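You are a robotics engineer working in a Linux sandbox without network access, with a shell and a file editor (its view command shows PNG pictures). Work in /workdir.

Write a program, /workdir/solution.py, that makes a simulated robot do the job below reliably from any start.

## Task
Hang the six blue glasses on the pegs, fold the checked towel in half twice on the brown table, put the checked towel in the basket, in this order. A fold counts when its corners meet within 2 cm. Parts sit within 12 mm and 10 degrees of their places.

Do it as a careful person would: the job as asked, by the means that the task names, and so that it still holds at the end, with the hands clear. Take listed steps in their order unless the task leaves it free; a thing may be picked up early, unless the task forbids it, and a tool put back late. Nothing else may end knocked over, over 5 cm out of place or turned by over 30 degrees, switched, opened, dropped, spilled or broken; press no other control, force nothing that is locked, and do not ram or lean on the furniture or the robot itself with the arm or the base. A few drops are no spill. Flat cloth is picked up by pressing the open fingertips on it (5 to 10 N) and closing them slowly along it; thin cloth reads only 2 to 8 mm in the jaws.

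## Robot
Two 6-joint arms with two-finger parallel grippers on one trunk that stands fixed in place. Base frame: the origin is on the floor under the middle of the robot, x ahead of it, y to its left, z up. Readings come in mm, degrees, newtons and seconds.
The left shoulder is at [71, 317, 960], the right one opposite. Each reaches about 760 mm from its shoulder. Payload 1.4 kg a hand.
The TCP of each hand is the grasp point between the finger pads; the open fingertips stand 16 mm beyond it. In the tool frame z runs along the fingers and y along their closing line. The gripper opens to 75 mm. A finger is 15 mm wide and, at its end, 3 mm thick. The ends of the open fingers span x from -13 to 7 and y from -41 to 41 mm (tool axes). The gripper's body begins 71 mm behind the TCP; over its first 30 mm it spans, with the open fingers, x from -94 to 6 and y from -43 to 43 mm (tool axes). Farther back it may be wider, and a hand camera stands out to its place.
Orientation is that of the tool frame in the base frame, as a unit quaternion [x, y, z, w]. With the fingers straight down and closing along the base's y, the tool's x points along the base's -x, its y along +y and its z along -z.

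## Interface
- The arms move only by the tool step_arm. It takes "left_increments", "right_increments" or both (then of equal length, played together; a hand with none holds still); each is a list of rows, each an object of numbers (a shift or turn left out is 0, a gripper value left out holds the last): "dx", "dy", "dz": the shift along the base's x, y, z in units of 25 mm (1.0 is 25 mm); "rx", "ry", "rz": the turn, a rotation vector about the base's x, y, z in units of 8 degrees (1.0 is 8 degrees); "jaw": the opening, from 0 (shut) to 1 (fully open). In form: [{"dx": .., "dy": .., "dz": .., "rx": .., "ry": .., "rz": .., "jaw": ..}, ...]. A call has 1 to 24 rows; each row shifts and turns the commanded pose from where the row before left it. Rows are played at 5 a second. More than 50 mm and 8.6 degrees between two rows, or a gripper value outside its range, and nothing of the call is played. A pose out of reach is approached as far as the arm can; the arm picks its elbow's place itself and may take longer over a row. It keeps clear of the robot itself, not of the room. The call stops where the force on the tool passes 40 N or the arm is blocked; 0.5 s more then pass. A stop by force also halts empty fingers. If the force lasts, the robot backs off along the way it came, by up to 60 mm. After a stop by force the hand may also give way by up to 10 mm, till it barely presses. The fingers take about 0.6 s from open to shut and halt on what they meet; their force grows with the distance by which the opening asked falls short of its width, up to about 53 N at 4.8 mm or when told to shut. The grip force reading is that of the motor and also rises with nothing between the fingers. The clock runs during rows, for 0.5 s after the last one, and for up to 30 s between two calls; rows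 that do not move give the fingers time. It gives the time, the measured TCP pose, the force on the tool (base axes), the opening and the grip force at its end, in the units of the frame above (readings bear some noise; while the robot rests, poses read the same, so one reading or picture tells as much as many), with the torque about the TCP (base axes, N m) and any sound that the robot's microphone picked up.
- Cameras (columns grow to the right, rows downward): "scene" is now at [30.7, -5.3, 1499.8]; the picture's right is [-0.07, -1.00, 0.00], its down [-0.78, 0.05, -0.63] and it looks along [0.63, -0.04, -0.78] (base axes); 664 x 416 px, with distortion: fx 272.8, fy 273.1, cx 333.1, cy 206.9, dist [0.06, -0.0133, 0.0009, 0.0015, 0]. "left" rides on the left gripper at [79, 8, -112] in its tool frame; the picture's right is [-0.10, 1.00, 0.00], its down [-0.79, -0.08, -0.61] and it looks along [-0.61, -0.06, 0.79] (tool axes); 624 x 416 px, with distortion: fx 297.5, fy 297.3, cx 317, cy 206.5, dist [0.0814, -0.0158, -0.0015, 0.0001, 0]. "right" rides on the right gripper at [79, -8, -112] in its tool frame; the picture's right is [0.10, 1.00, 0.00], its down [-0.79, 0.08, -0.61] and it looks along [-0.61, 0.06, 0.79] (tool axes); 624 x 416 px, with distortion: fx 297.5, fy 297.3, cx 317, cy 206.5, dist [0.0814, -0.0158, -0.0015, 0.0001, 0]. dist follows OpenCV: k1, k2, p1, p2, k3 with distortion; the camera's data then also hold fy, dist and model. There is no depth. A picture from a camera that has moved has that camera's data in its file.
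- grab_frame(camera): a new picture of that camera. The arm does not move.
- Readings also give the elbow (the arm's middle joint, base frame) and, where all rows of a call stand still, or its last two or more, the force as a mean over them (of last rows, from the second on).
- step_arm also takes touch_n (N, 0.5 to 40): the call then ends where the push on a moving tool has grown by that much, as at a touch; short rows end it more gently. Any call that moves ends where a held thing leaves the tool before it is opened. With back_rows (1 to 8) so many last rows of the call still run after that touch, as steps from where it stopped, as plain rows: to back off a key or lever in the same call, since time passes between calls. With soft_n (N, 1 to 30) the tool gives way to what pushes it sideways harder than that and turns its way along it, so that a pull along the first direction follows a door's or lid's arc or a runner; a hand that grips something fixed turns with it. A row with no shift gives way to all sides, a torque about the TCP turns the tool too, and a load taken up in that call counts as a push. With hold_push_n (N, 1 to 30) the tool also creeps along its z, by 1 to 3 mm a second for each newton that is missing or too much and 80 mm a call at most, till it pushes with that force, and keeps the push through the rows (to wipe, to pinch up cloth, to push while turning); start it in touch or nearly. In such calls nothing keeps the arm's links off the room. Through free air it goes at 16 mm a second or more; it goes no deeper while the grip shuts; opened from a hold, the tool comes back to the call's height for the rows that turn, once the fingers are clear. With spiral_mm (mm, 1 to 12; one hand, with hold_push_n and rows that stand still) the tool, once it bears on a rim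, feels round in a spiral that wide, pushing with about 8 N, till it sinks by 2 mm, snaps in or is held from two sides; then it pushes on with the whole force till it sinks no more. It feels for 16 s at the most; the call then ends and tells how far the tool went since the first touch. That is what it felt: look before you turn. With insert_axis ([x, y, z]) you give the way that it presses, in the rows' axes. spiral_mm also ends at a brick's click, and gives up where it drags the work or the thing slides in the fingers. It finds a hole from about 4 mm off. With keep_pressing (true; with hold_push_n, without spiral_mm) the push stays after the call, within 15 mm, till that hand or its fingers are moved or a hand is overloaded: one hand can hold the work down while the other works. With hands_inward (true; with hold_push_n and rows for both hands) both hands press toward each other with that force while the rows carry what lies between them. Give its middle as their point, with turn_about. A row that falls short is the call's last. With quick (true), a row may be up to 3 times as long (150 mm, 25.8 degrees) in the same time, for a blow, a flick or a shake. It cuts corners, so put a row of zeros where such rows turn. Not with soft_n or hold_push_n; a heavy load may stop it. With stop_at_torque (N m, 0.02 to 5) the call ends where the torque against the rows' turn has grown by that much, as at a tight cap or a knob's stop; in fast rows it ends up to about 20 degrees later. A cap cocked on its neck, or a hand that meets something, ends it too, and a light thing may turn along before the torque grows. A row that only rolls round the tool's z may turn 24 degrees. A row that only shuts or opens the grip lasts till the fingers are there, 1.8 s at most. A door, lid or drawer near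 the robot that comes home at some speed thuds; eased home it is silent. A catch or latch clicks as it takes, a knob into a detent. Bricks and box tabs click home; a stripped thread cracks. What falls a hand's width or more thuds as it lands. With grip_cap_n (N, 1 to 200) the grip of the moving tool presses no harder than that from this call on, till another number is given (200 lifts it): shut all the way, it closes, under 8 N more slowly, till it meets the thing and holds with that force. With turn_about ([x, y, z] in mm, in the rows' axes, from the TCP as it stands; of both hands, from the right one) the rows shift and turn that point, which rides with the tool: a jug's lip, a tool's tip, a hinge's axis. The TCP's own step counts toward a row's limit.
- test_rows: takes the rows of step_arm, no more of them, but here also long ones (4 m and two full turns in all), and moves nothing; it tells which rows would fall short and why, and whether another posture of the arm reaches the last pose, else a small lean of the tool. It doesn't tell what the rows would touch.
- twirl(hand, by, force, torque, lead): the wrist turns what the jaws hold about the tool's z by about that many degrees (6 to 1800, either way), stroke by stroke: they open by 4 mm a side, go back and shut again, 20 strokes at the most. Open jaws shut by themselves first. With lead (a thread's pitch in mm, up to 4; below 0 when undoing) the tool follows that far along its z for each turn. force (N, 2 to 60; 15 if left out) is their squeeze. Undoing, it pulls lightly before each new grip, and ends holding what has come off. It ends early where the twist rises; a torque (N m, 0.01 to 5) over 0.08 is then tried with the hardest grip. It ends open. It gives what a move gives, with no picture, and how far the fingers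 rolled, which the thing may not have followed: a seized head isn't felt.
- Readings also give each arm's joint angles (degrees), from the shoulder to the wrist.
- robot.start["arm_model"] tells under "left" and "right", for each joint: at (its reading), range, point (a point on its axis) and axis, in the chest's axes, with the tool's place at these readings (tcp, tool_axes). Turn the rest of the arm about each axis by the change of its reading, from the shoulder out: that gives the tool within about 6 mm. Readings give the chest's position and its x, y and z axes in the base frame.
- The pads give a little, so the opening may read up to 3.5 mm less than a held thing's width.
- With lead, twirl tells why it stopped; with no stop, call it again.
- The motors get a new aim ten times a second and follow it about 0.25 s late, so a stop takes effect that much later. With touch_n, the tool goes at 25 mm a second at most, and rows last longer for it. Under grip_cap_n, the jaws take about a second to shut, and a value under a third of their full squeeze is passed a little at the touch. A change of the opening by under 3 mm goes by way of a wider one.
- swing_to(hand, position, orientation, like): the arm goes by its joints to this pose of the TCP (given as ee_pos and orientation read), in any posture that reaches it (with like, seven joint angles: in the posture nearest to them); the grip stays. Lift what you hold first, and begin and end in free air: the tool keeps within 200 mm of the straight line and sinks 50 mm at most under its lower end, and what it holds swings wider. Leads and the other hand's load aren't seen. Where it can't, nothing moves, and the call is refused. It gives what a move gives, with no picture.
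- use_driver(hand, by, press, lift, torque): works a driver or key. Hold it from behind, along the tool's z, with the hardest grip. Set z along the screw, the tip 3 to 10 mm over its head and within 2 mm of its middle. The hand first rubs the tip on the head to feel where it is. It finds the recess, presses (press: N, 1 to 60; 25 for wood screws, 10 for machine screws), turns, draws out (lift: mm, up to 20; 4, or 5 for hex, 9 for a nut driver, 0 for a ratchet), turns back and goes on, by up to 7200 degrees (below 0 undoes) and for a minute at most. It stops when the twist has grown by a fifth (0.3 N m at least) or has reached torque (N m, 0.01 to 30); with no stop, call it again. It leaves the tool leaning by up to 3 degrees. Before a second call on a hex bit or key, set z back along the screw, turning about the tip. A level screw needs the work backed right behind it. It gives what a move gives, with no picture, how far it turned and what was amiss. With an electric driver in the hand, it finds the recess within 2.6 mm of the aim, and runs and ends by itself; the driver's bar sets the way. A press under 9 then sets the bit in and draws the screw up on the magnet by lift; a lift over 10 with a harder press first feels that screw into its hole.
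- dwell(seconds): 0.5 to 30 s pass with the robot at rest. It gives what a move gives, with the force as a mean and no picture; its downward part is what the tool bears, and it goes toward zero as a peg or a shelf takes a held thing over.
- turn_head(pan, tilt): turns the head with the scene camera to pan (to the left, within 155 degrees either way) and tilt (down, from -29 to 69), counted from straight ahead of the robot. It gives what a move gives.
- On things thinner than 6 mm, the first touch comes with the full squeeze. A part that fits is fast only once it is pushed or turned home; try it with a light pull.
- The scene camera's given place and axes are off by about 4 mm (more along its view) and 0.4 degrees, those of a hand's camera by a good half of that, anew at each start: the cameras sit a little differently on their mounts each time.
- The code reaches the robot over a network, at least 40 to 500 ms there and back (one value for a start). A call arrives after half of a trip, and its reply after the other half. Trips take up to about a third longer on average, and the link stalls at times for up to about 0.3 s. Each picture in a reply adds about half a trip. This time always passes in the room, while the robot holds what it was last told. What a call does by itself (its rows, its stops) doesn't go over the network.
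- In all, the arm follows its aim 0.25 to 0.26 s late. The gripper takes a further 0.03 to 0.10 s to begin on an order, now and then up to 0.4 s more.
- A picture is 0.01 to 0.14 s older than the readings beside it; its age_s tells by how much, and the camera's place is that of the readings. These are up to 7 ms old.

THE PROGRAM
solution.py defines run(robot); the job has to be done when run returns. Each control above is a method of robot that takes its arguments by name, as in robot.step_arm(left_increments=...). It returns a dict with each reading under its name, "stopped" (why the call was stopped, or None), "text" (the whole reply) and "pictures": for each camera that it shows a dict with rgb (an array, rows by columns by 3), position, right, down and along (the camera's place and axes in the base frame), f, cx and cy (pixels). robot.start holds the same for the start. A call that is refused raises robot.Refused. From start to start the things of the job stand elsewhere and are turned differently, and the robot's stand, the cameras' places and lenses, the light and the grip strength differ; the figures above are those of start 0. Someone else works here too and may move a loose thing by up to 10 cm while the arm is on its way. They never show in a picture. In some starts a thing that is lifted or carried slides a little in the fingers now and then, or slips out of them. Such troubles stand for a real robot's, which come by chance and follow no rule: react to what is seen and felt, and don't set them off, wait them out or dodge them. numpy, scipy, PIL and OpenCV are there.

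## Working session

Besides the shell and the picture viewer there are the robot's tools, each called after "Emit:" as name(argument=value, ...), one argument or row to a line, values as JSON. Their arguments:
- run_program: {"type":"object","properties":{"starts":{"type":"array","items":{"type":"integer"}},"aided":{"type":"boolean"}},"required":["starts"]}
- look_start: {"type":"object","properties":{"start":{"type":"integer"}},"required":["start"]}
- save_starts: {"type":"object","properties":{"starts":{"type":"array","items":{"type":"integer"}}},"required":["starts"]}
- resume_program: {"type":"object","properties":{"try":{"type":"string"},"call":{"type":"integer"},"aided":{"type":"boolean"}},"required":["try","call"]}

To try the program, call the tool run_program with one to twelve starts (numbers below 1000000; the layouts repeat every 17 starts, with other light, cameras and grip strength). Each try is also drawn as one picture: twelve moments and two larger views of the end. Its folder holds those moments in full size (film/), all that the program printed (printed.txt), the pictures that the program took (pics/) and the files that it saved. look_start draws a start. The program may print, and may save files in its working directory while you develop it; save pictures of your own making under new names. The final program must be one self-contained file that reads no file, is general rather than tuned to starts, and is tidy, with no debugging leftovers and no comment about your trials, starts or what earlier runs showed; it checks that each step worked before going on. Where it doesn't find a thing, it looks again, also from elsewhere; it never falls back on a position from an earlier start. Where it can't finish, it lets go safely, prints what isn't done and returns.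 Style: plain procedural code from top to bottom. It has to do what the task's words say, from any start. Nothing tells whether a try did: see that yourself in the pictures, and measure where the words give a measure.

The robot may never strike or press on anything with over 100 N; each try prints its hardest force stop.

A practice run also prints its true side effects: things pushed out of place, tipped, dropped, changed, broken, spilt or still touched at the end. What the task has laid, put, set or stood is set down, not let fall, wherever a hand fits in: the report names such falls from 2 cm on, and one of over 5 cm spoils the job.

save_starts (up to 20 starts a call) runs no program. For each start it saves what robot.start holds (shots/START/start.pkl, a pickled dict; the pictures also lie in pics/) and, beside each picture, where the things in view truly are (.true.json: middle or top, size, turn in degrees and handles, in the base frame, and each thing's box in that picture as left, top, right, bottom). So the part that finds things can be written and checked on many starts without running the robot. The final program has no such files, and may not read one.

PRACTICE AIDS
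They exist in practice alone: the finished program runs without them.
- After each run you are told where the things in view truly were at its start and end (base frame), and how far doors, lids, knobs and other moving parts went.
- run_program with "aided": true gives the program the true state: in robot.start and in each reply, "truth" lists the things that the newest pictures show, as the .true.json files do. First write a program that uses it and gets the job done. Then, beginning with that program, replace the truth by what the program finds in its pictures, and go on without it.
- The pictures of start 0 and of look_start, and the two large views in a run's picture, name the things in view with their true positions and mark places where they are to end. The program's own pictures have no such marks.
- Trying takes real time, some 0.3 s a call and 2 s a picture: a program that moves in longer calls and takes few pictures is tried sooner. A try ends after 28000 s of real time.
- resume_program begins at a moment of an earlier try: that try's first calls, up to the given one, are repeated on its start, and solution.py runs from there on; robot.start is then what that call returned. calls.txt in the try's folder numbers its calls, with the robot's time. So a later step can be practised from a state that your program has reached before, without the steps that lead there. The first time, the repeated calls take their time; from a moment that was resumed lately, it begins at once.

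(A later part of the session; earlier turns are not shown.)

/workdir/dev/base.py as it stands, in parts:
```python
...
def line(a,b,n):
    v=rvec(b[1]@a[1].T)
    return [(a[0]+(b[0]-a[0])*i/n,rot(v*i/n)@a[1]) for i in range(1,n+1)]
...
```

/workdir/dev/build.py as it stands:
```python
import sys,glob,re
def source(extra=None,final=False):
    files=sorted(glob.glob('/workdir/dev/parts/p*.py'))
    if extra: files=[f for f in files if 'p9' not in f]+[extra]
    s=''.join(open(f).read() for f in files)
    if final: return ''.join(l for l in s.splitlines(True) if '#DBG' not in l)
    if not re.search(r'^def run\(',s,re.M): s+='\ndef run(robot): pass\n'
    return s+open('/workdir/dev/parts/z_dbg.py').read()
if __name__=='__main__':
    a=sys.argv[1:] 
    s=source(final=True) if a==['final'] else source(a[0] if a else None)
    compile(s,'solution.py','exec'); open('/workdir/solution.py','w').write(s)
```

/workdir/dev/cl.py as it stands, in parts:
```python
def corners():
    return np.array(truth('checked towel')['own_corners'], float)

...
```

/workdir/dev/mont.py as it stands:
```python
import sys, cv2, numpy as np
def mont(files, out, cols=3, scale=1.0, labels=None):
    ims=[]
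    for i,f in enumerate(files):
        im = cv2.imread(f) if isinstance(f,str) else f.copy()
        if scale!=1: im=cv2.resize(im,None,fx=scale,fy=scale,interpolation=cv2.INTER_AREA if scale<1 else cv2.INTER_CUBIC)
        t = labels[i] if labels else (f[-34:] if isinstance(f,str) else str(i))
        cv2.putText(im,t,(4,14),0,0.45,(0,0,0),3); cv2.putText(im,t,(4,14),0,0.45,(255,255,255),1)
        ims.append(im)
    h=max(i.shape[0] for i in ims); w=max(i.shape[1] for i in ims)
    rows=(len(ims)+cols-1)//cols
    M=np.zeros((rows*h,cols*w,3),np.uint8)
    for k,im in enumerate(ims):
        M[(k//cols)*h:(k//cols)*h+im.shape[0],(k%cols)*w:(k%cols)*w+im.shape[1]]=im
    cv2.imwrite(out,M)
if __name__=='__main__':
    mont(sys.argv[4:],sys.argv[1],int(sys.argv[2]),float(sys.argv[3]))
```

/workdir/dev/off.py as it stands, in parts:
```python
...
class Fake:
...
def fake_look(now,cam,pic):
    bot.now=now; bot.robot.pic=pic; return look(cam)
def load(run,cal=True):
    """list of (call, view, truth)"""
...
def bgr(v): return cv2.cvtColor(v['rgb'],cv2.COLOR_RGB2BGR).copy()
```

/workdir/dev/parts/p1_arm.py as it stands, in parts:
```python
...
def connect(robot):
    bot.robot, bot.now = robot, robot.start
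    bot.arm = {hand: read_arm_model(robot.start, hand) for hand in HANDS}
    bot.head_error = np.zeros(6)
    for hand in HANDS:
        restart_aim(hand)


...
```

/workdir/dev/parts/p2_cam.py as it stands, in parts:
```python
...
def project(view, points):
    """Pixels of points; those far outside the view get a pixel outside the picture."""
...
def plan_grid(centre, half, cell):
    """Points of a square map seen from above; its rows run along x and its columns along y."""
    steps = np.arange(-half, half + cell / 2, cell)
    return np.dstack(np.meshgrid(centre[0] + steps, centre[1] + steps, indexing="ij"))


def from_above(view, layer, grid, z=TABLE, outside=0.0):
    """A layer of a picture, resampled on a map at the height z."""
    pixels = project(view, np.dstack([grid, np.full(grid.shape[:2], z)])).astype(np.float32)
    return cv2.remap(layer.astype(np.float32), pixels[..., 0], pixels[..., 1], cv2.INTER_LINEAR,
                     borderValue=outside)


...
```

```bash
cd /workdir; for s in 3 4 5 10; do echo == $s; sed -n '/variant/,$p' runs/007_start$s/log.txt | grep 'look\|MARK\|SHORT\|sides\|END\|variant' | cut -c1-130; done
```

```text
== 3
variant across 1
   [31] look left [[510, 139, 751], [525, 23, 763], [530, 114, 813], [509, 256, 751]] 0.21 824.0
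   [33] look left [[510, 139, 751], [524, 23, 763], [530, 114, 813], [509, 256, 751]] 0.21 824.0
   [37] look left [[510, 139, 751], [525, 23, 764], [533, 120, 807], [502, 250, 751]] 0.21 816.0
   [39] look left [[510, 139, 751], [525, 23, 764], [533, 119, 807], [501, 250, 751]] 0.21 819.0
   [41] look scene [[510, 139, 751], [525, 23, 764], [533, 119, 807], [501, 250, 751]] 0.21 819.0
   [43] look scene [[510, 139, 751], [525, 23, 764], [533, 119, 807], [501, 250, 751]] 0.21 819.0
MARK kite call 43
   [45] look right [[510, 139, 751], [525, 23, 764], [533, 119, 807], [501, 250, 751]] 0.21 819.0
   [49] look right [[510, 139, 751], [524, 23, 761], [548, 123, 791], [501, 250, 751]] 0.22 819.0
   [53] look right [[510, 139, 751], [517, 22, 751], [547, 114, 790], [501, 250, 751]] 0.22 818.0
   [55] look right [[510, 139, 751], [521, 18, 757], [545, 124, 789], [501, 250, 751]] 0.22 818.0
   [57] look scene [[440, 64, 762], [389, -136, 875], [334, -19, 980], [504, 66, 751]] 0.18 1025.0
MARK tri_hang call 57
SHORT right [585. -57. 930.] 6.89 [ 28.7  60.7  24.   68.1  91.6 -44.3]
   [62] look scene [[445, 55, 776], [444, -92, 759], [573, 28, 751], [503, 66, 751]] 0.3 800.0
MARK tri call 62
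sides [147.98310714402507, 176.36609651517495, 79.64923100695951, 64.10928169929842] 168.85
   [64] look right [[445, 55, 776], [444, -92, 759], [573, 28, 751], [503, 66, 751]] 0.3 800.0
   [68] look right [[445, 55, 776], [444, -92, 759], [573, 28, 751], [503, 66, 751]] 0.3 800.0
   [72] look right [[445, 55, 775], [444, -92, 759], [573, 30, 751], [503, 66, 751]] 0.3 800.0
   [74] look right [[445, 55, 775], [444, -92, 759], [573, 30, 751], [503, 66, 751]] 0.3 800.0
   [77] look scene [[445, 55, 775], [444, -92, 759], [573, 30, 751], [503, 66, 751]] 0.3 800.0
MARK open_hang call 77
   [80] look scene [[445, 55, 775], [444, -92, 759], [573, 30, 751], [503, 66, 751]] 0.3 800.0
   [84] look scene [[445, 55, 775], [444, -92, 759], [573, 30, 751], [503, 66, 751]] 0.3 800.0
MARK flat call 84
sides [147.87156589419075, 177.7329457360115, 78.71467461661771, 63.72597586541927] 168.85
END real 426.81
== 4
variant across 0
   [31] look left [[460, -11, 751], [474, -127, 763], [480, -36, 813], [459, 106, 751]] 0.21 824.0
   [34] look left [[460, -11, 751], [474, -127, 763], [480, -36, 812], [459, 106, 751]] 0.21 824.0
   [38] look left [[460, -11, 751], [475, -127, 766], [499, -18, 791], [459, 99, 751]] 0.21 819.0
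   [40] look left [[460, -11, 751], [475, -127, 766], [500, -18, 790], [460, 95, 764]] 0.21 822.0
   [42] look scene [[371, -54, 946], [392, -88, 768], [435, -101, 879], [377, -97, 1153]] 0.12 1189.0
   [44] look scene [[373, 147, 751], [399, -80, 751], [455, -23, 751], [384, 164, 943]] 0.25 970.0
MARK kite call 44
   [46] look right [[373, 147, 751], [399, -80, 751], [455, -23, 751], [383, 165, 943]] 0.25 969.0
   [49] look right [[373, 147, 751], [399, -80, 751], [455, -23, 751], [383, 165, 942]] 0.25 969.0
   [53] look right [[374, 147, 751], [399, -80, 751], [455, -23, 751], [383, 165, 941]] 0.25 968.0
   [55] look right [[374, 147, 751], [402, -80, 751], [455, -23, 751], [383, 165, 941]] 0.24 968.0
   [57] look scene [[286, -25, 864], [358, -238, 956], [363, -56, 780], [329, 163, 990]] 0.28 1020.0
MARK tri_hang call 57
SHORT right [ 535. -207.  930.] 17.49 [10.4 58.1 24.  89.7 89.9  7.2]
   [62] look scene [[379, -24, 759], [516, -251, 751], [350, -42, 751], [542, 169, 751]] 0.56 779.0
MARK tri call 62
sides [265.2583646183471, 266.9026039588224, 285.2805636562014, 252.74888723790656] 420.8
   [64] look right [[379, -24, 759], [516, -250, 751], [350, -41, 751], [542, 169, 751]] 0.56 779.0
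   [68] look right [[379, -24, 759], [516, -250, 751], [350, -41, 751], [542, 169, 751]] 0.56 779.0
   [72] look right [[376, -26, 759], [516, -249, 751], [364, -40, 754], [542, 170, 751]] 0.55 779.0
   [74] look right [[374, -20, 755], [516, -249, 751], [350, -40, 751], [543, 170, 751]] 0.56 779.0
   [76] look scene [[302, 148, 870], [427, -40, 751], [297, 193, 778], [305, 103, 1068]] 0.15 1098.0
MARK open_hang call 76
   [79] look scene [[361, 74, 784], [429, -38, 754], [296, 189, 773], [572, 106, 752]] 0.36 796.0
SHORT right [ 575.  -149.6  811.4] 5.06 [  23.4   39.   120.9  -31.    96.  -110.6]
SHORT right [ 575.  -149.6  822.9] 6.36 [  23.6   39.8  124.7  -41.8   96.8 -110.6]
SHORT right [ 575.  -149.6  834.3] 7.95 [  23.8   41.5  127.4  -52.6   97.4 -110.6]
SHORT right [ 575.  -149.6  845.7] 9.78 [  24.    43.9  129.1  -63.1   97.9 -110.6]
SHORT right [ 575.  -149.6  857.1] 11.82 [  24.    47.   129.9  -73.3   98.1 -110.6]
SHORT right [ 575.  -149.6  868.6] 15.25 [  24.2   48.2  129.6  -78.5   98.6 -110.6]
SHORT right [ 575.  -149.6  880. ] 24.9 [  24.5   47.   129.1  -78.5   99.8 -110.6]
SHORT left [575.  105.6 930. ] 8.25 [15.5 60.  24.  78.4 88.6 66.2]
SHORT right [ 575.  -149.6  905. ] 20.74 [  24.3   43.4  130.6  -78.5   99.1 -110.6]
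SHORT right [ 575.  -149.6  930. ] 17.51 [  24.    40.   131.6  -78.5   98.3 -110.6]
SHORT right [ 561.5 -161.3  932.9] 10.42 [  25.    37.6  134.7  -78.5  103.1 -110.6]
SHORT right [ 547.9 -173.   935.8] 9.5 [  26.3   34.9  137.5  -78.5  108.3 -105.1]
SHORT right [ 534.4 -184.7  938.8] 7.35 [ 27.5  32.3 140.2 -78.5 113.2 -99.8]
   [84] look scene [[361, 74, 782], [429, -38, 754], [297, 189, 775], [568, 117, 756]] 0.37 796.0
MARK flat call 84
sides [133.9850737955538, 263.4274093559742, 281.04448046528154, 213.01173676584114] 208.21
END real 556.85
== 5
variant across 0
   [31] look left [[510, 139, 751], [525, 23, 763], [530, 114, 813], [509, 256, 751]] 0.21 824.0
   [35] look left [[510, 139, 751], [524, 23, 763], [530, 114, 812], [509, 256, 751]] 0.21 824.0
   [39] look left [[510, 139, 751], [524, 23, 764], [533, 120, 807], [509, 242, 751]] 0.21 821.0
   [41] look left [[510, 139, 751], [524, 23, 764], [533, 120, 807], [515, 244, 765]] 0.2 822.0
   [43] look scene [[396, 80, 947], [451, 82, 779], [489, 64, 883], [426, 76, 1177]] 0.13 1209.0
   [45] look scene [[386, 200, 777], [403, 68, 755], [512, 169, 755], [440, 321, 949]] 0.23 969.0
MARK kite call 45
   [47] look right [[386, 200, 777], [403, 68, 755], [512, 169, 755], [440, 321, 949]] 0.23 969.0
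   [51] look right [[386, 200, 777], [401, 69, 754], [512, 169, 755], [441, 321, 949]] 0.23 969.0
   [55] look right [[387, 196, 777], [415, 85, 751], [513, 170, 754], [441, 321, 949]] 0.23 969.0
   [57] look right [[389, 194, 776], [409, 75, 766], [515, 170, 754], [441, 321, 949]] 0.23 969.0
   [59] look scene [[373, 249, 781], [362, 89, 758], [547, 251, 751], [384, 337, 1001]] 0.27 1021.0
MARK tri_hang call 59
   [64] look scene [[383, 244, 779], [359, 91, 758], [547, 251, 751], [589, 329, 768]] 0.3 799.0
MARK tri call 64
sides [156.28819533157326, 246.96760921222037, 90.20532135079394, 223.118802434936] 331.13
   [66] look right [[383, 244, 779], [359, 91, 758], [547, 251, 751], [589, 329, 768]] 0.3 799.0
   [70] look right [[386, 234, 777], [351, 94, 756], [547, 251, 751], [589, 328, 769]] 0.3 798.0
   [74] look right [[386, 234, 777], [353, 91, 757], [547, 251, 751], [589, 328, 769]] 0.3 798.0
   [76] look right [[386, 234, 777], [353, 91, 757], [547, 251, 751], [589, 328, 769]] 0.3 798.0
   [78] look scene [[404, 235, 784], [351, 90, 758], [546, 253, 751], [396, 225, 1011]] 0.2 1031.0
MARK open_hang call 78
   [81] look scene [[408, 239, 760], [351, 90, 758], [546, 254, 751], [551, 224, 791]] 0.29 811.0
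   [85] look scene [[408, 239, 759], [351, 90, 758], [546, 254, 751], [583, 253, 769]] 0.31 792.0
MARK flat call 85
sides [159.53369550035504, 254.8921340488953, 41.15823125451335, 175.84368058022443] 283.75
END real 491.44
== 10
variant across 0
   [31] look left [[510, 39, 751], [524, -77, 763], [530, 14, 813], [509, 156, 751]] 0.21 824.0
   [35] look left [[510, 39, 751], [525, -77, 764], [532, 19, 808], [505, 149, 751]] 0.21 822.0
   [39] look left [[510, 39, 751], [525, -77, 764], [534, 21, 807], [513, 137, 751]] 0.2 821.0
   [41] look left [[510, 39, 751], [525, -77, 764], [535, 22, 806], [513, 139, 775]] 0.2 822.0
   [43] look scene [[402, -68, 939], [390, 10, 770], [445, -75, 873], [430, -35, 1168]] 0.12 1198.0
   [45] look scene [[413, 98, 756], [383, -3, 752], [483, 30, 751], [448, 206, 955]] 0.24 976.0
MARK kite call 45
   [47] look right [[413, 97, 756], [383, -3, 752], [483, 30, 751], [448, 207, 955]] 0.24 975.0
   [51] look right [[413, 97, 756], [383, -3, 752], [483, 30, 751], [448, 207, 954]] 0.24 975.0
   [55] look right [[411, 95, 755], [392, 15, 755], [483, 30, 751], [448, 207, 954]] 0.23 974.0
   [57] look right [[404, 88, 761], [388, 9, 785], [486, 28, 751], [448, 207, 954]] 0.23 974.0
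   [59] look scene [[409, -18, 926], [369, -170, 1015], [466, -50, 817], [391, 221, 1001]] 0.27 1025.0
MARK tri_hang call 59
SHORT right [ 585. -157.  930.] 7.01 [12.6 59.5 24.  74.3 89.1 27.1]
   [64] look scene [[583, -18, 761], [515, -173, 755], [482, -56, 751], [596, 213, 760]] 0.28 804.0
MARK tri call 64
sides [169.36646657470303, 121.63058825805291, 292.297793354654, 231.3676727635043] 394.44
   [66] look right [[583, -18, 761], [515, -173, 755], [481, -56, 751], [596, 214, 759]] 0.28 804.0
   [68] look right [[584, -17, 759], [509, -170, 757], [481, -55, 751], [596, 214, 759]] 0.28 801.0
   [72] look right [[584, -18, 760], [480, -150, 757], [478, -54, 751], [596, 214, 759]] 0.28 796.0
   [74] look right [[583, -19, 762], [484, -154, 759], [478, -54, 751], [596, 214, 759]] 0.27 803.0
   [76] look scene [[408, 23, 892], [341, -159, 996], [365, -83, 905], [363, 155, 1078]] 0.18 1103.0
MARK open_hang call 76
   [79] look scene [[488, 46, 764], [577, -178, 764], [451, -75, 751], [616, 155, 750]] 0.36 786.0
   [84] look scene [[489, 51, 765], [572, -180, 759], [450, -72, 751], [665, 146, 783]] 0.41 792.0
MARK flat call 84
sides [245.53207529770933, 163.1318485152424, 307.8522372827588, 200.81085628023203] 339.85
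END real 604.89
```

```bash
cd /workdir/dev; cat > show2.py <<'EOF'
import sys
from off import *
# show2.py runprefix starts first [cam] : cropped scene pictures, one row per start
pre,starts,first=sys.argv[1],sys.argv[2].split(','),int(sys.argv[3]); last=int(sys.argv[4]) if len(sys.argv)>4 else 10**6
rows=[]
for s in starts:
    V=[v for v in load(f'{pre}_start{s}') if first<=v['call']<=last and v['name']=='scene']; ims=[]
    for v in V:
        im=bgr(v); c=project(v,[[450,np.array(v['truth']['checked towel']['centre'])[1]*0+ {'3':110,'5':110,'4':-40,'10':10}.get(s,30),850]])[0].astype(int)
        x0,y0=int(np.clip(c[0]-120,0,664-240)),int(np.clip(c[1]-110,0,416-220))
        im=cv2.resize(im[y0:y0+220,x0:x0+240],None,fx=1.35,fy=1.35,interpolation=cv2.INTER_CUBIC); t=v['truth'].get('checked towel')
        if t:
            for i,p in enumerate((project(v,np.array(t['own_corners']))-[x0,y0])*1.35):
                cv2.circle(im,tuple(p.astype(int).tolist()),4,(255,255,0)); cv2.putText(im,str(i),tuple((p+6).astype(int).tolist()),0,.4,(255,255,0))
        cv2.putText(im,f"{s}:{v['call']}",(2,12),0,.45,(255,255,255)); ims.append(im)
    rows.append(ims)
n=max(map(len,rows)); 
cv2.imwrite('m1.png',np.vstack([np.hstack(r+[r[0]*0]*(n-len(r))) for r in rows]))
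EOF
python3 show2.py 007 3,4,5,10 44
```

```text
(no output)
```

View /workdir/dev/m1.png

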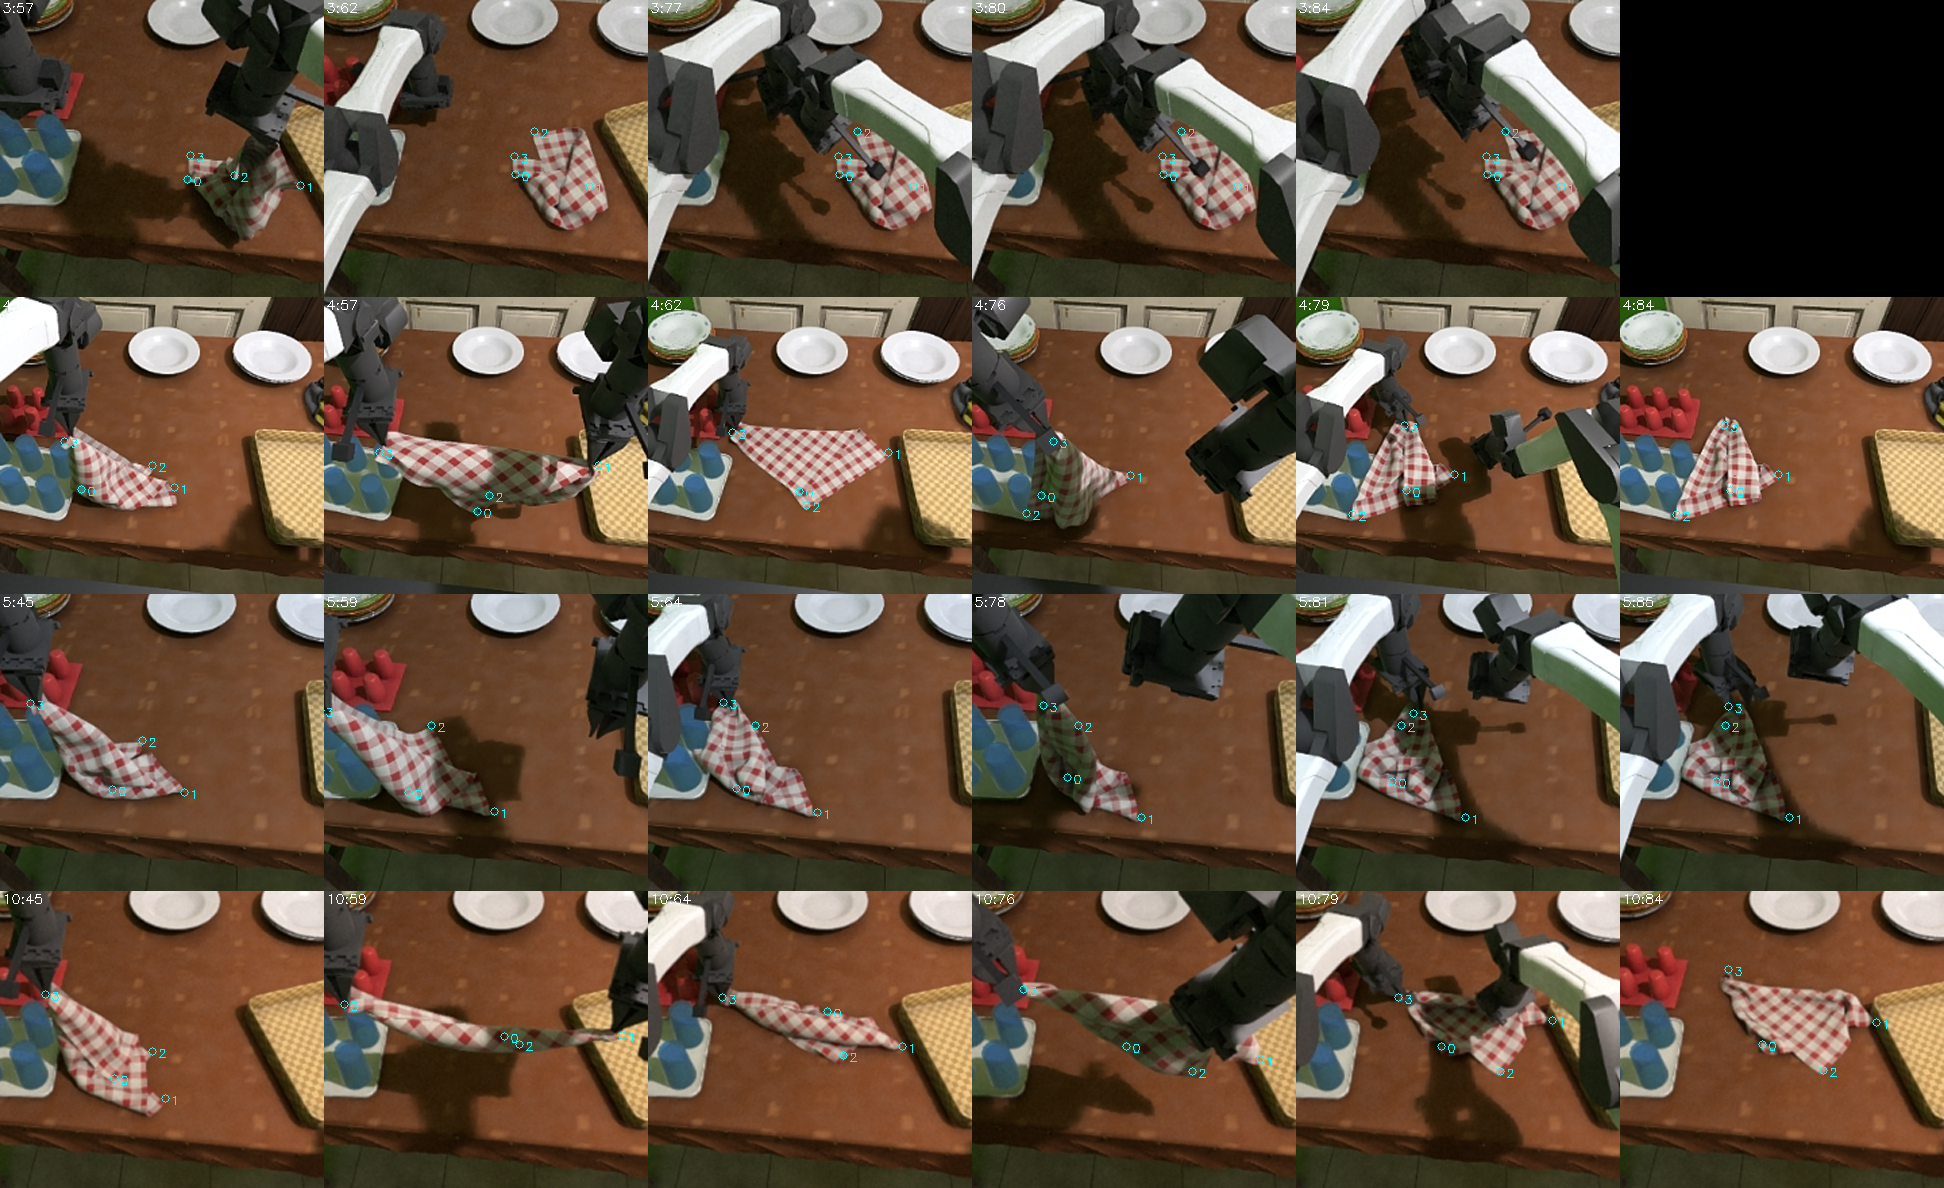

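```bash
cd /workdir/dev; cat > show3.py <<'EOF'
import sys
from off import *
# show3.py cols run:call,call ... : crops round the fingertips of hand pictures
ims=[];labs=[]
for a in sys.argv[2:]:
    run,calls=a.split(':'); calls=[int(c) for c in calls.split(',')]
    for v in load(run):
        if v['call'] in calls:
            im=bgr(v); t=v['truth'].get('checked towel')
            if t:
                for i,p in enumerate(project(v,np.array(t['own_corners']))):
                    cv2.circle(im,tuple(p.astype(int).tolist()),3,(255,255,0)); cv2.putText(im,str(i),tuple((p+6).astype(int).tolist()),0,.4,(255,255,0))
            ims.append(im[60:270,170:470]); labs.append(f"{run[4:]} {v['call']} {v['name'][0]} w{v['widths'].get(v['name'])}")
mont(ims,'m1.png',int(sys.argv[1]),1.1,labs)
EOF
python3 show3.py 6 007_start3:33,37,39,49,53,55 007_start4:34,38,40,49,53,55 007_start5:35,39,41,51,55,57 007_start10:35,39,41,51,55,57 007_start4:68,72,74 007_start10:68,72,74; sed -n '/variant/,$p' ../runs/007_start3/log.txt | grep -v look | cut -c1-260 | sed -n '1,14p;36,60p'
```

```text
variant across 1
   [30] t=46.8 real=75   l:[509.5 232.6 863.8] off[-1.4 -1.5  3.8] rot[-0.   0.1 -0.3] held[ 0.   1.3 -0.7  0.3  0.8 -0.8] F[-6.0, 1.2, -0.4] w26.4/0.0
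   [32] t=49.6 real=81   l:[512.5 232.5 767.1] off[ 1.6 -1.6  1.1] rot[ 0.  -0.4 -0.6] held[ 0.   1.2  0.9 -0.6  0.6 -0.5] F[0.1, 0.3, 0.5] w26.4/0.0
   [34] t=51.4 real=85   l:[514.4 232.4 754.1] off[ 3.5 -1.7  4.1] rot[ 0.  -0.8 -0.6] held[ 0.   1.5  1.1 -0.7  0.5 -0.5] F[0.6, -0.9, 0.9] w26.4/0.1
   [35] t=53.0 real=92   l:[511.4 232.1 746.8] off[ 0.5 -1.9 -3.2] rot[-0.1 -0.3 -0.6] held[ 0.   3.4  1.7 -0.8 -1.3 -0.5] F[-1.5, 0.0, 8.5] w26.4/0.1
   [36] t=65.4 real=143   l:[503.4 233.4 745.8] off[-7.5 -0.6 -4.2] rot[ 0.3  1.5 -0.9] held[-0.1  3.3  1.5 -2.3 -1.3 -0.3] F[-1.1, 0.6, 9.9] w0.0/38.4
   [38] t=67.6 real=154   l:[511.4 232.1 782.1] off[ 0.5 -2.  -2.9] rot[ 0.2  0.4 -0.9] held[-0.1 -1.8 -0.2  0.5  0.6 -0.3] F[-0.1, 0.0, -1.9] w0.0/38.7
   [40] t=72.9 real=162   l:[ 414.2   61.5 1187.4] off[-0.8 -1.5  7.4] rot[-1.  -0.9  0.6] held[-0.2 -1.   0.3 -1.   0.2  0. ] F[1.2, -0.9, 1.2] w0.0/38.7
   [42] t=77.9 real=169   l:[431.6 304.3 957. ] off[-3.4  1.3 -3. ] rot[ 0.2  0.6 -0.3] held[-0.2  1.3 -0.2  1.2  0.6 -0.5] F[0.4, -0.6, 2.1] w0.0/38.3
MARK kite call 43
   [44] t=83.8 real=176   r:[520.9  45.7 865.1] off[2.6 1.8 5.1] rot[ 0.4 -0.3  0.3] held[ 0.3  0.2  1.6 -0.4 -0.5 -0.6] F[-6.7, -3.6, -1.3] w26.4/0.0
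   [46] t=86.6 real=182   r:[518.6  45.6 769.2] off[0.3 1.6 3.2] rot[ 0.6 -0.3  0.6] held[ 0.2  1.7  0.1 -0.3  0.2 -0.4] F[1.5, 0.6, 1.6] w26.4/0.1
   [47] t=88.1 real=190   r:[517.1  42.6 761.9] off[-1.1 -1.4 -4.1] rot[-0.4  0.2  0.6] held[ 0.2  1.3 -0.7  0.6  0.7 -0.2] F[-0.8, -0.1, 0.2] w26.4/0.1
   [48] t=89.5 real=199   r:[522.   46.8 773. ] off[3.7 2.8 7. ] rot[ 0.3 -0.9  0.7] held[ 0.1 -1.2  1.4 -0.3  0.6 -0.2] F[4.8, 1.9, -0.1] w26.4/0.1
   [75] t=139.8 real=413  left hand out of reach, approached as far as the arm can: row 7 (row 7: the arm would meet the other arm; shor right hand out of reach, approached as far as the arm can: row 7 (row 7: the arm would meet the other arm; sho l:[516.1 209
   [76] t=140.8 real=414   l:[516.2 209.  839.5] off[ 161.2   56.2 -250.5] rot[ 12.9  17.8 -19.7] held[ 14.2 -50.8  19.4   8.1   3.4  34.6] F[3.6, -0.7, 0.6] w0.0/38.7 r:[450.4  82.9 840.6] off[  95.4  -20.3 -249.4] rot[-12.   14.6 -17.5] held[ 10.1 -29.2  -1.
MARK open_hang call 77
   [78] t=142.3 real=417  left hand out of reach, approached as far as the arm can: row 1 (row 1: the arm would meet the other arm; shor right hand out of reach, approached as far as the arm can: row 1 (row 1: the arm would meet the other arm; sho l:[513.8 207
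   [79] t=143.4 real=418  left hand out of reach, approached as far as the arm can: row 1 (row 1: the arm would meet the other arm; shor l:[514.3 207.7 837.3] off[-110.7   54.9   77.3] rot[  8.5  20.7 -19.9] held[  1.5  14.8  -8.2 -29.4   3.4  20.7] F[3.9, -0.
   [81] t=146.1 real=422   l:[514.2 206.8 833.7] off[-110.8   54.    73.7] rot[  8.4  20.6 -19.8] held[  1.4  14.8  -9.  -28.5   3.4  20.5] F[1.9, -0.2, 0.3] w30.1/0.2 r:[453.6  84.9 841.5] off[-171.4  -18.2   81.5] rot[ -6.6  30.3 -13.6] held[ -7.5  19.4  -5.
   [82] t=147.5 real=424  right hand out of reach, approached as far as the arm can: row 3 (row 3: the arm can't take that pose from thi l:[523.6 205.3 899.9] off[-101.4   52.5   19.9] rot[ 10.2  21.7 -19.5] held[  1.7   3.3  -0.6 -27.5   3.6  20.6] F[-3.6, 0.
   [83] t=148.6 real=425  right hand out of reach, approached as far as the arm can: row 1 (row 1: the arm can't take that pose from thi l:[540.3 202.9 908.7] off[ 290.3 -227.1  -91.3] rot[ 10.5  18.2 -87.9] held[-50.8 -81.4  85.3 -20.1  -1.8  39.6] F[-5.6, 1.
MARK flat call 84
sides [147.87156589419075, 177.7329457360115, 78.71467461661771, 63.72597586541927] 168.85
END real 426.81
```

View /workdir/dev/m1.png

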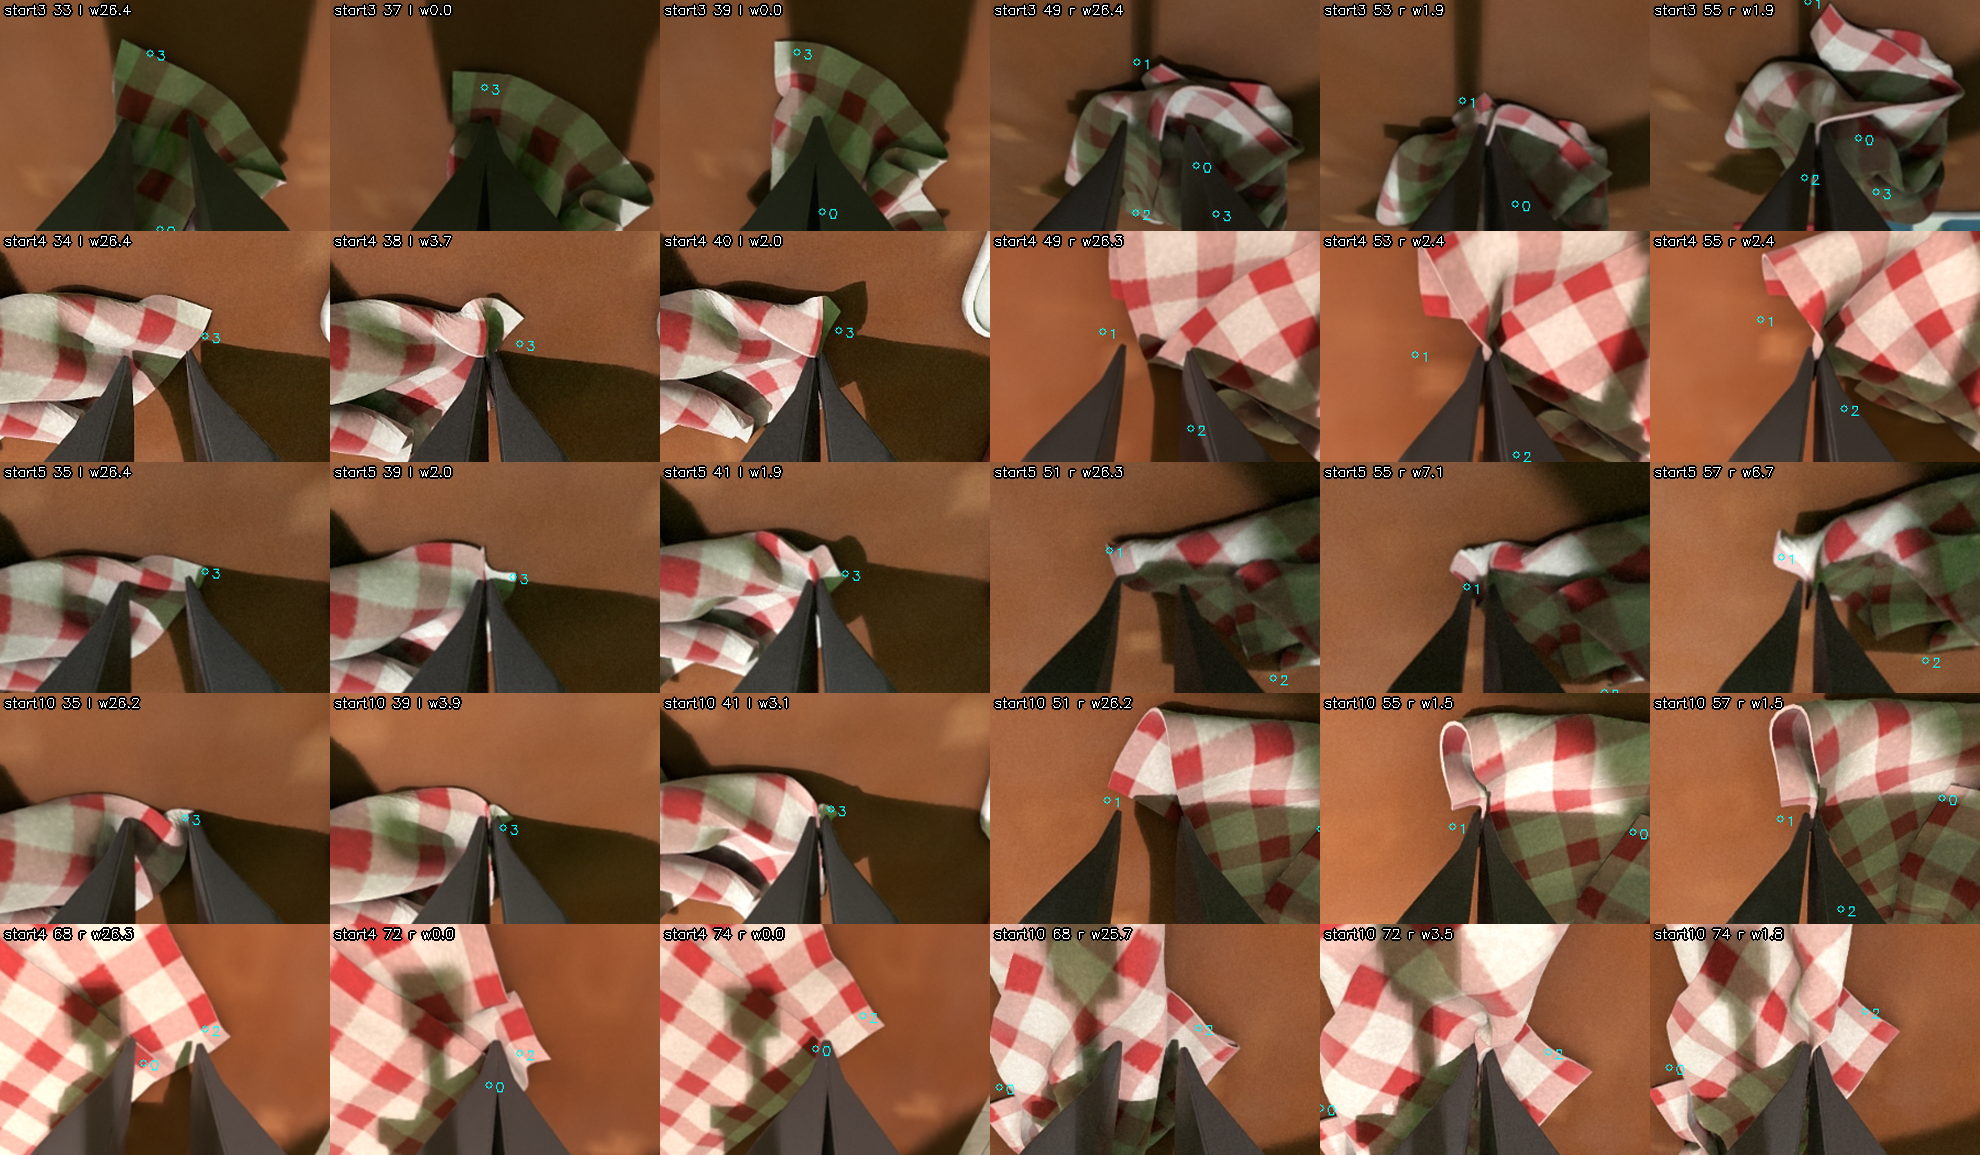

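```bash
cd /workdir/dev; cat > t_c.py <<'EOF'
from off import *
sel={'007_start3':[33,39,62],'007_start4':[49,62,68],'007_start5':[47,51,64],'007_start10':[47,66,84]}
ims=[]
for run,cs in sel.items():
    for v in load(run):
        if v['call'] in cs:
            u,w=v['u'],v['v']; H=np.histogram2d(w.ravel(),u.ravel(),bins=104,range=[[-1.6,1.0],[-1.0,1.6]])[0]
            H=cv2.applyColorMap(np.uint8(np.clip(np.log1p(H)*32,0,255)),cv2.COLORMAP_INFERNO)[::-1]; H=cv2.resize(H,(416,416),interpolation=0)
            for t in np.arange(-1.5,1.6,.5):
                x=int((t+1)/2.6*416); y=int((1-t)/2.6*416); cv2.line(H,(x,0),(x,416),(90,90,90)); cv2.line(H,(0,y),(416,y),(90,90,90)); cv2.putText(H,str(t),(x,410),0,.35,(255,255,255)); cv2.putText(H,str(t),(0,y),0,.35,(255,255,255))
            ims.append(np.hstack([bgr(v)[:,:624],H]))
mont(ims,'m1.png',3,0.62)
EOF
python3 t_c.py
```

```text
(no output)
```

View /workdir/dev/m1.png

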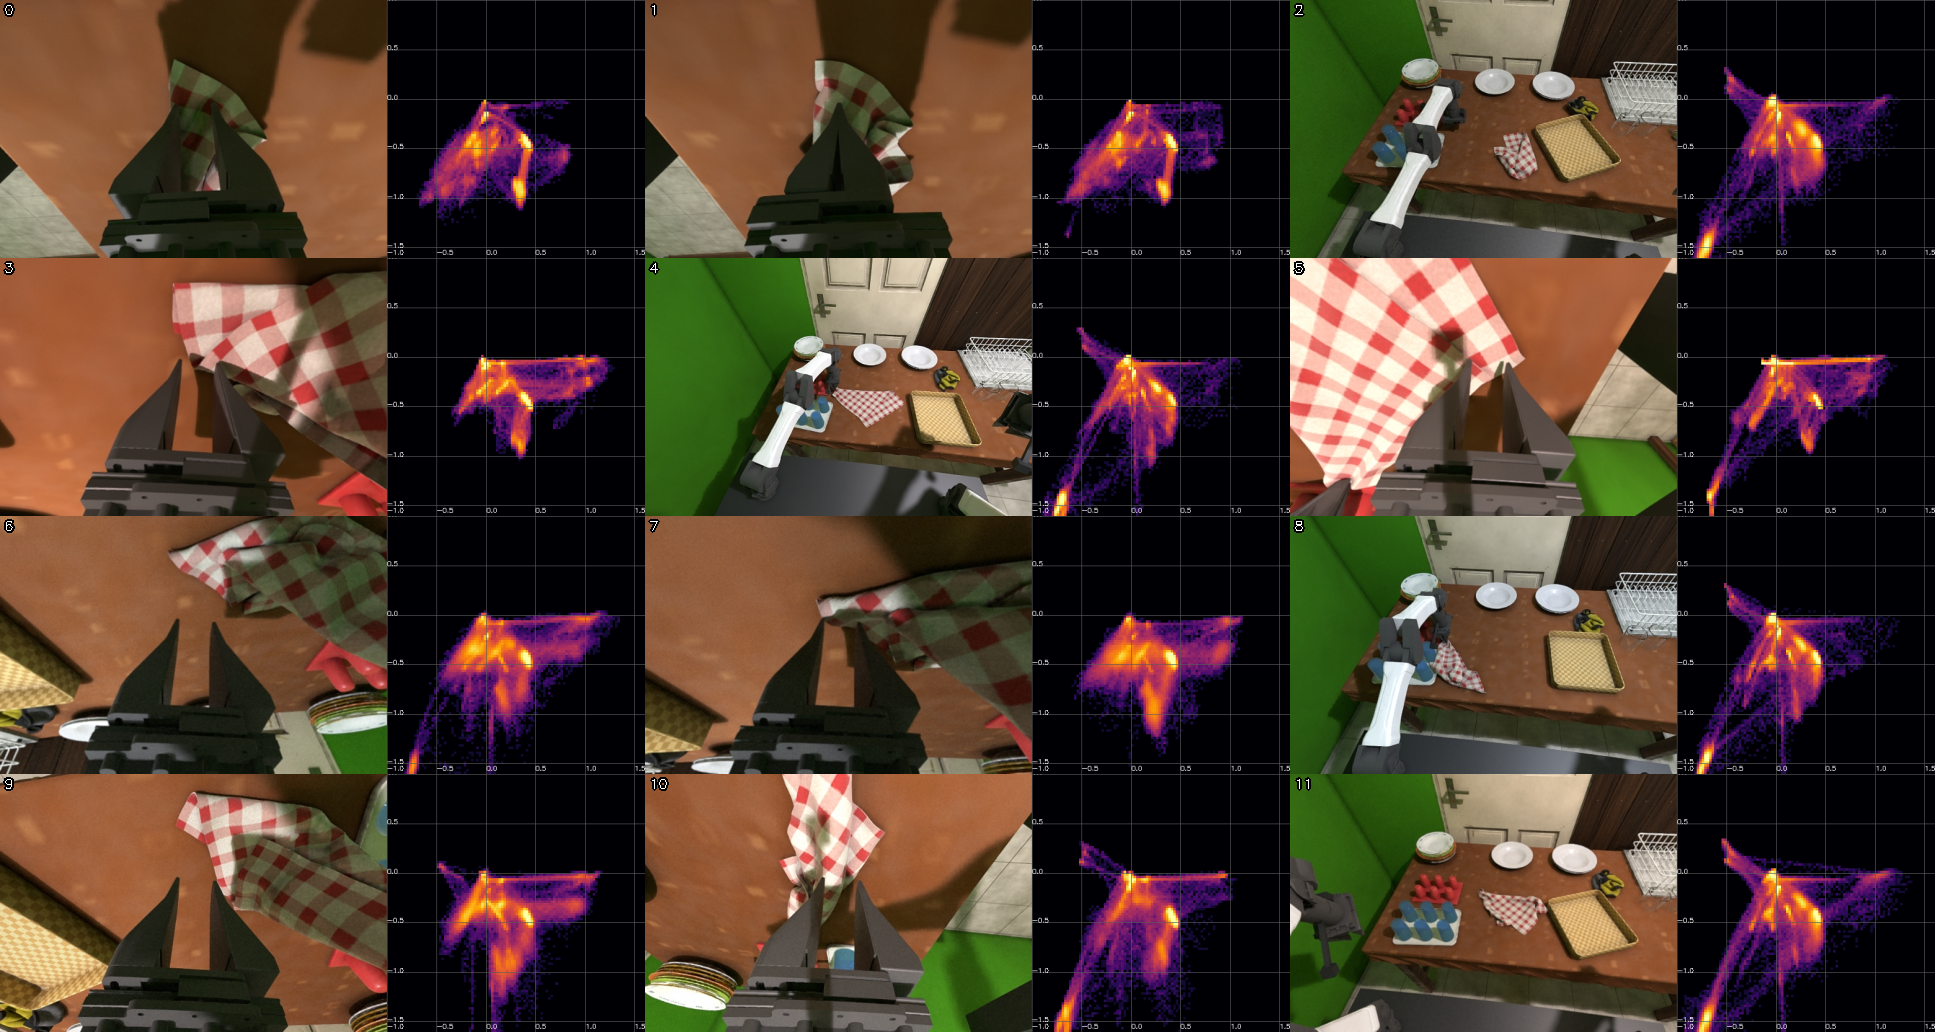

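```bash
cd /workdir/dev; cat > t_top.py <<'EOF'
from off import *
ims=[]
for s in range(17):
    st=pickle.load(open(f'../shots/{s}/start.pkl','rb')); connect(Fake(st)); v=fake_look(st,'scene',st['pictures']['scene'])
    g=plan_grid((600,0),700,3.0)[100:370,30:440]
    im=from_above(v,bgr(v),g).astype(np.uint8)[::-1,::-1].copy()
    for x in (300,400): r=int((g[-1,0,0]-x)/3); cv2.line(im,(0,r),(12,r),(0,255,255))
    c=int(g[0,-1,1]/3); cv2.line(im,(c,0),(c,12),(0,255,255))
    ims.append(im)
mont(ims,'m1.png',5,0.95)
EOF
python3 t_top.py
```

```text
(no output)
```

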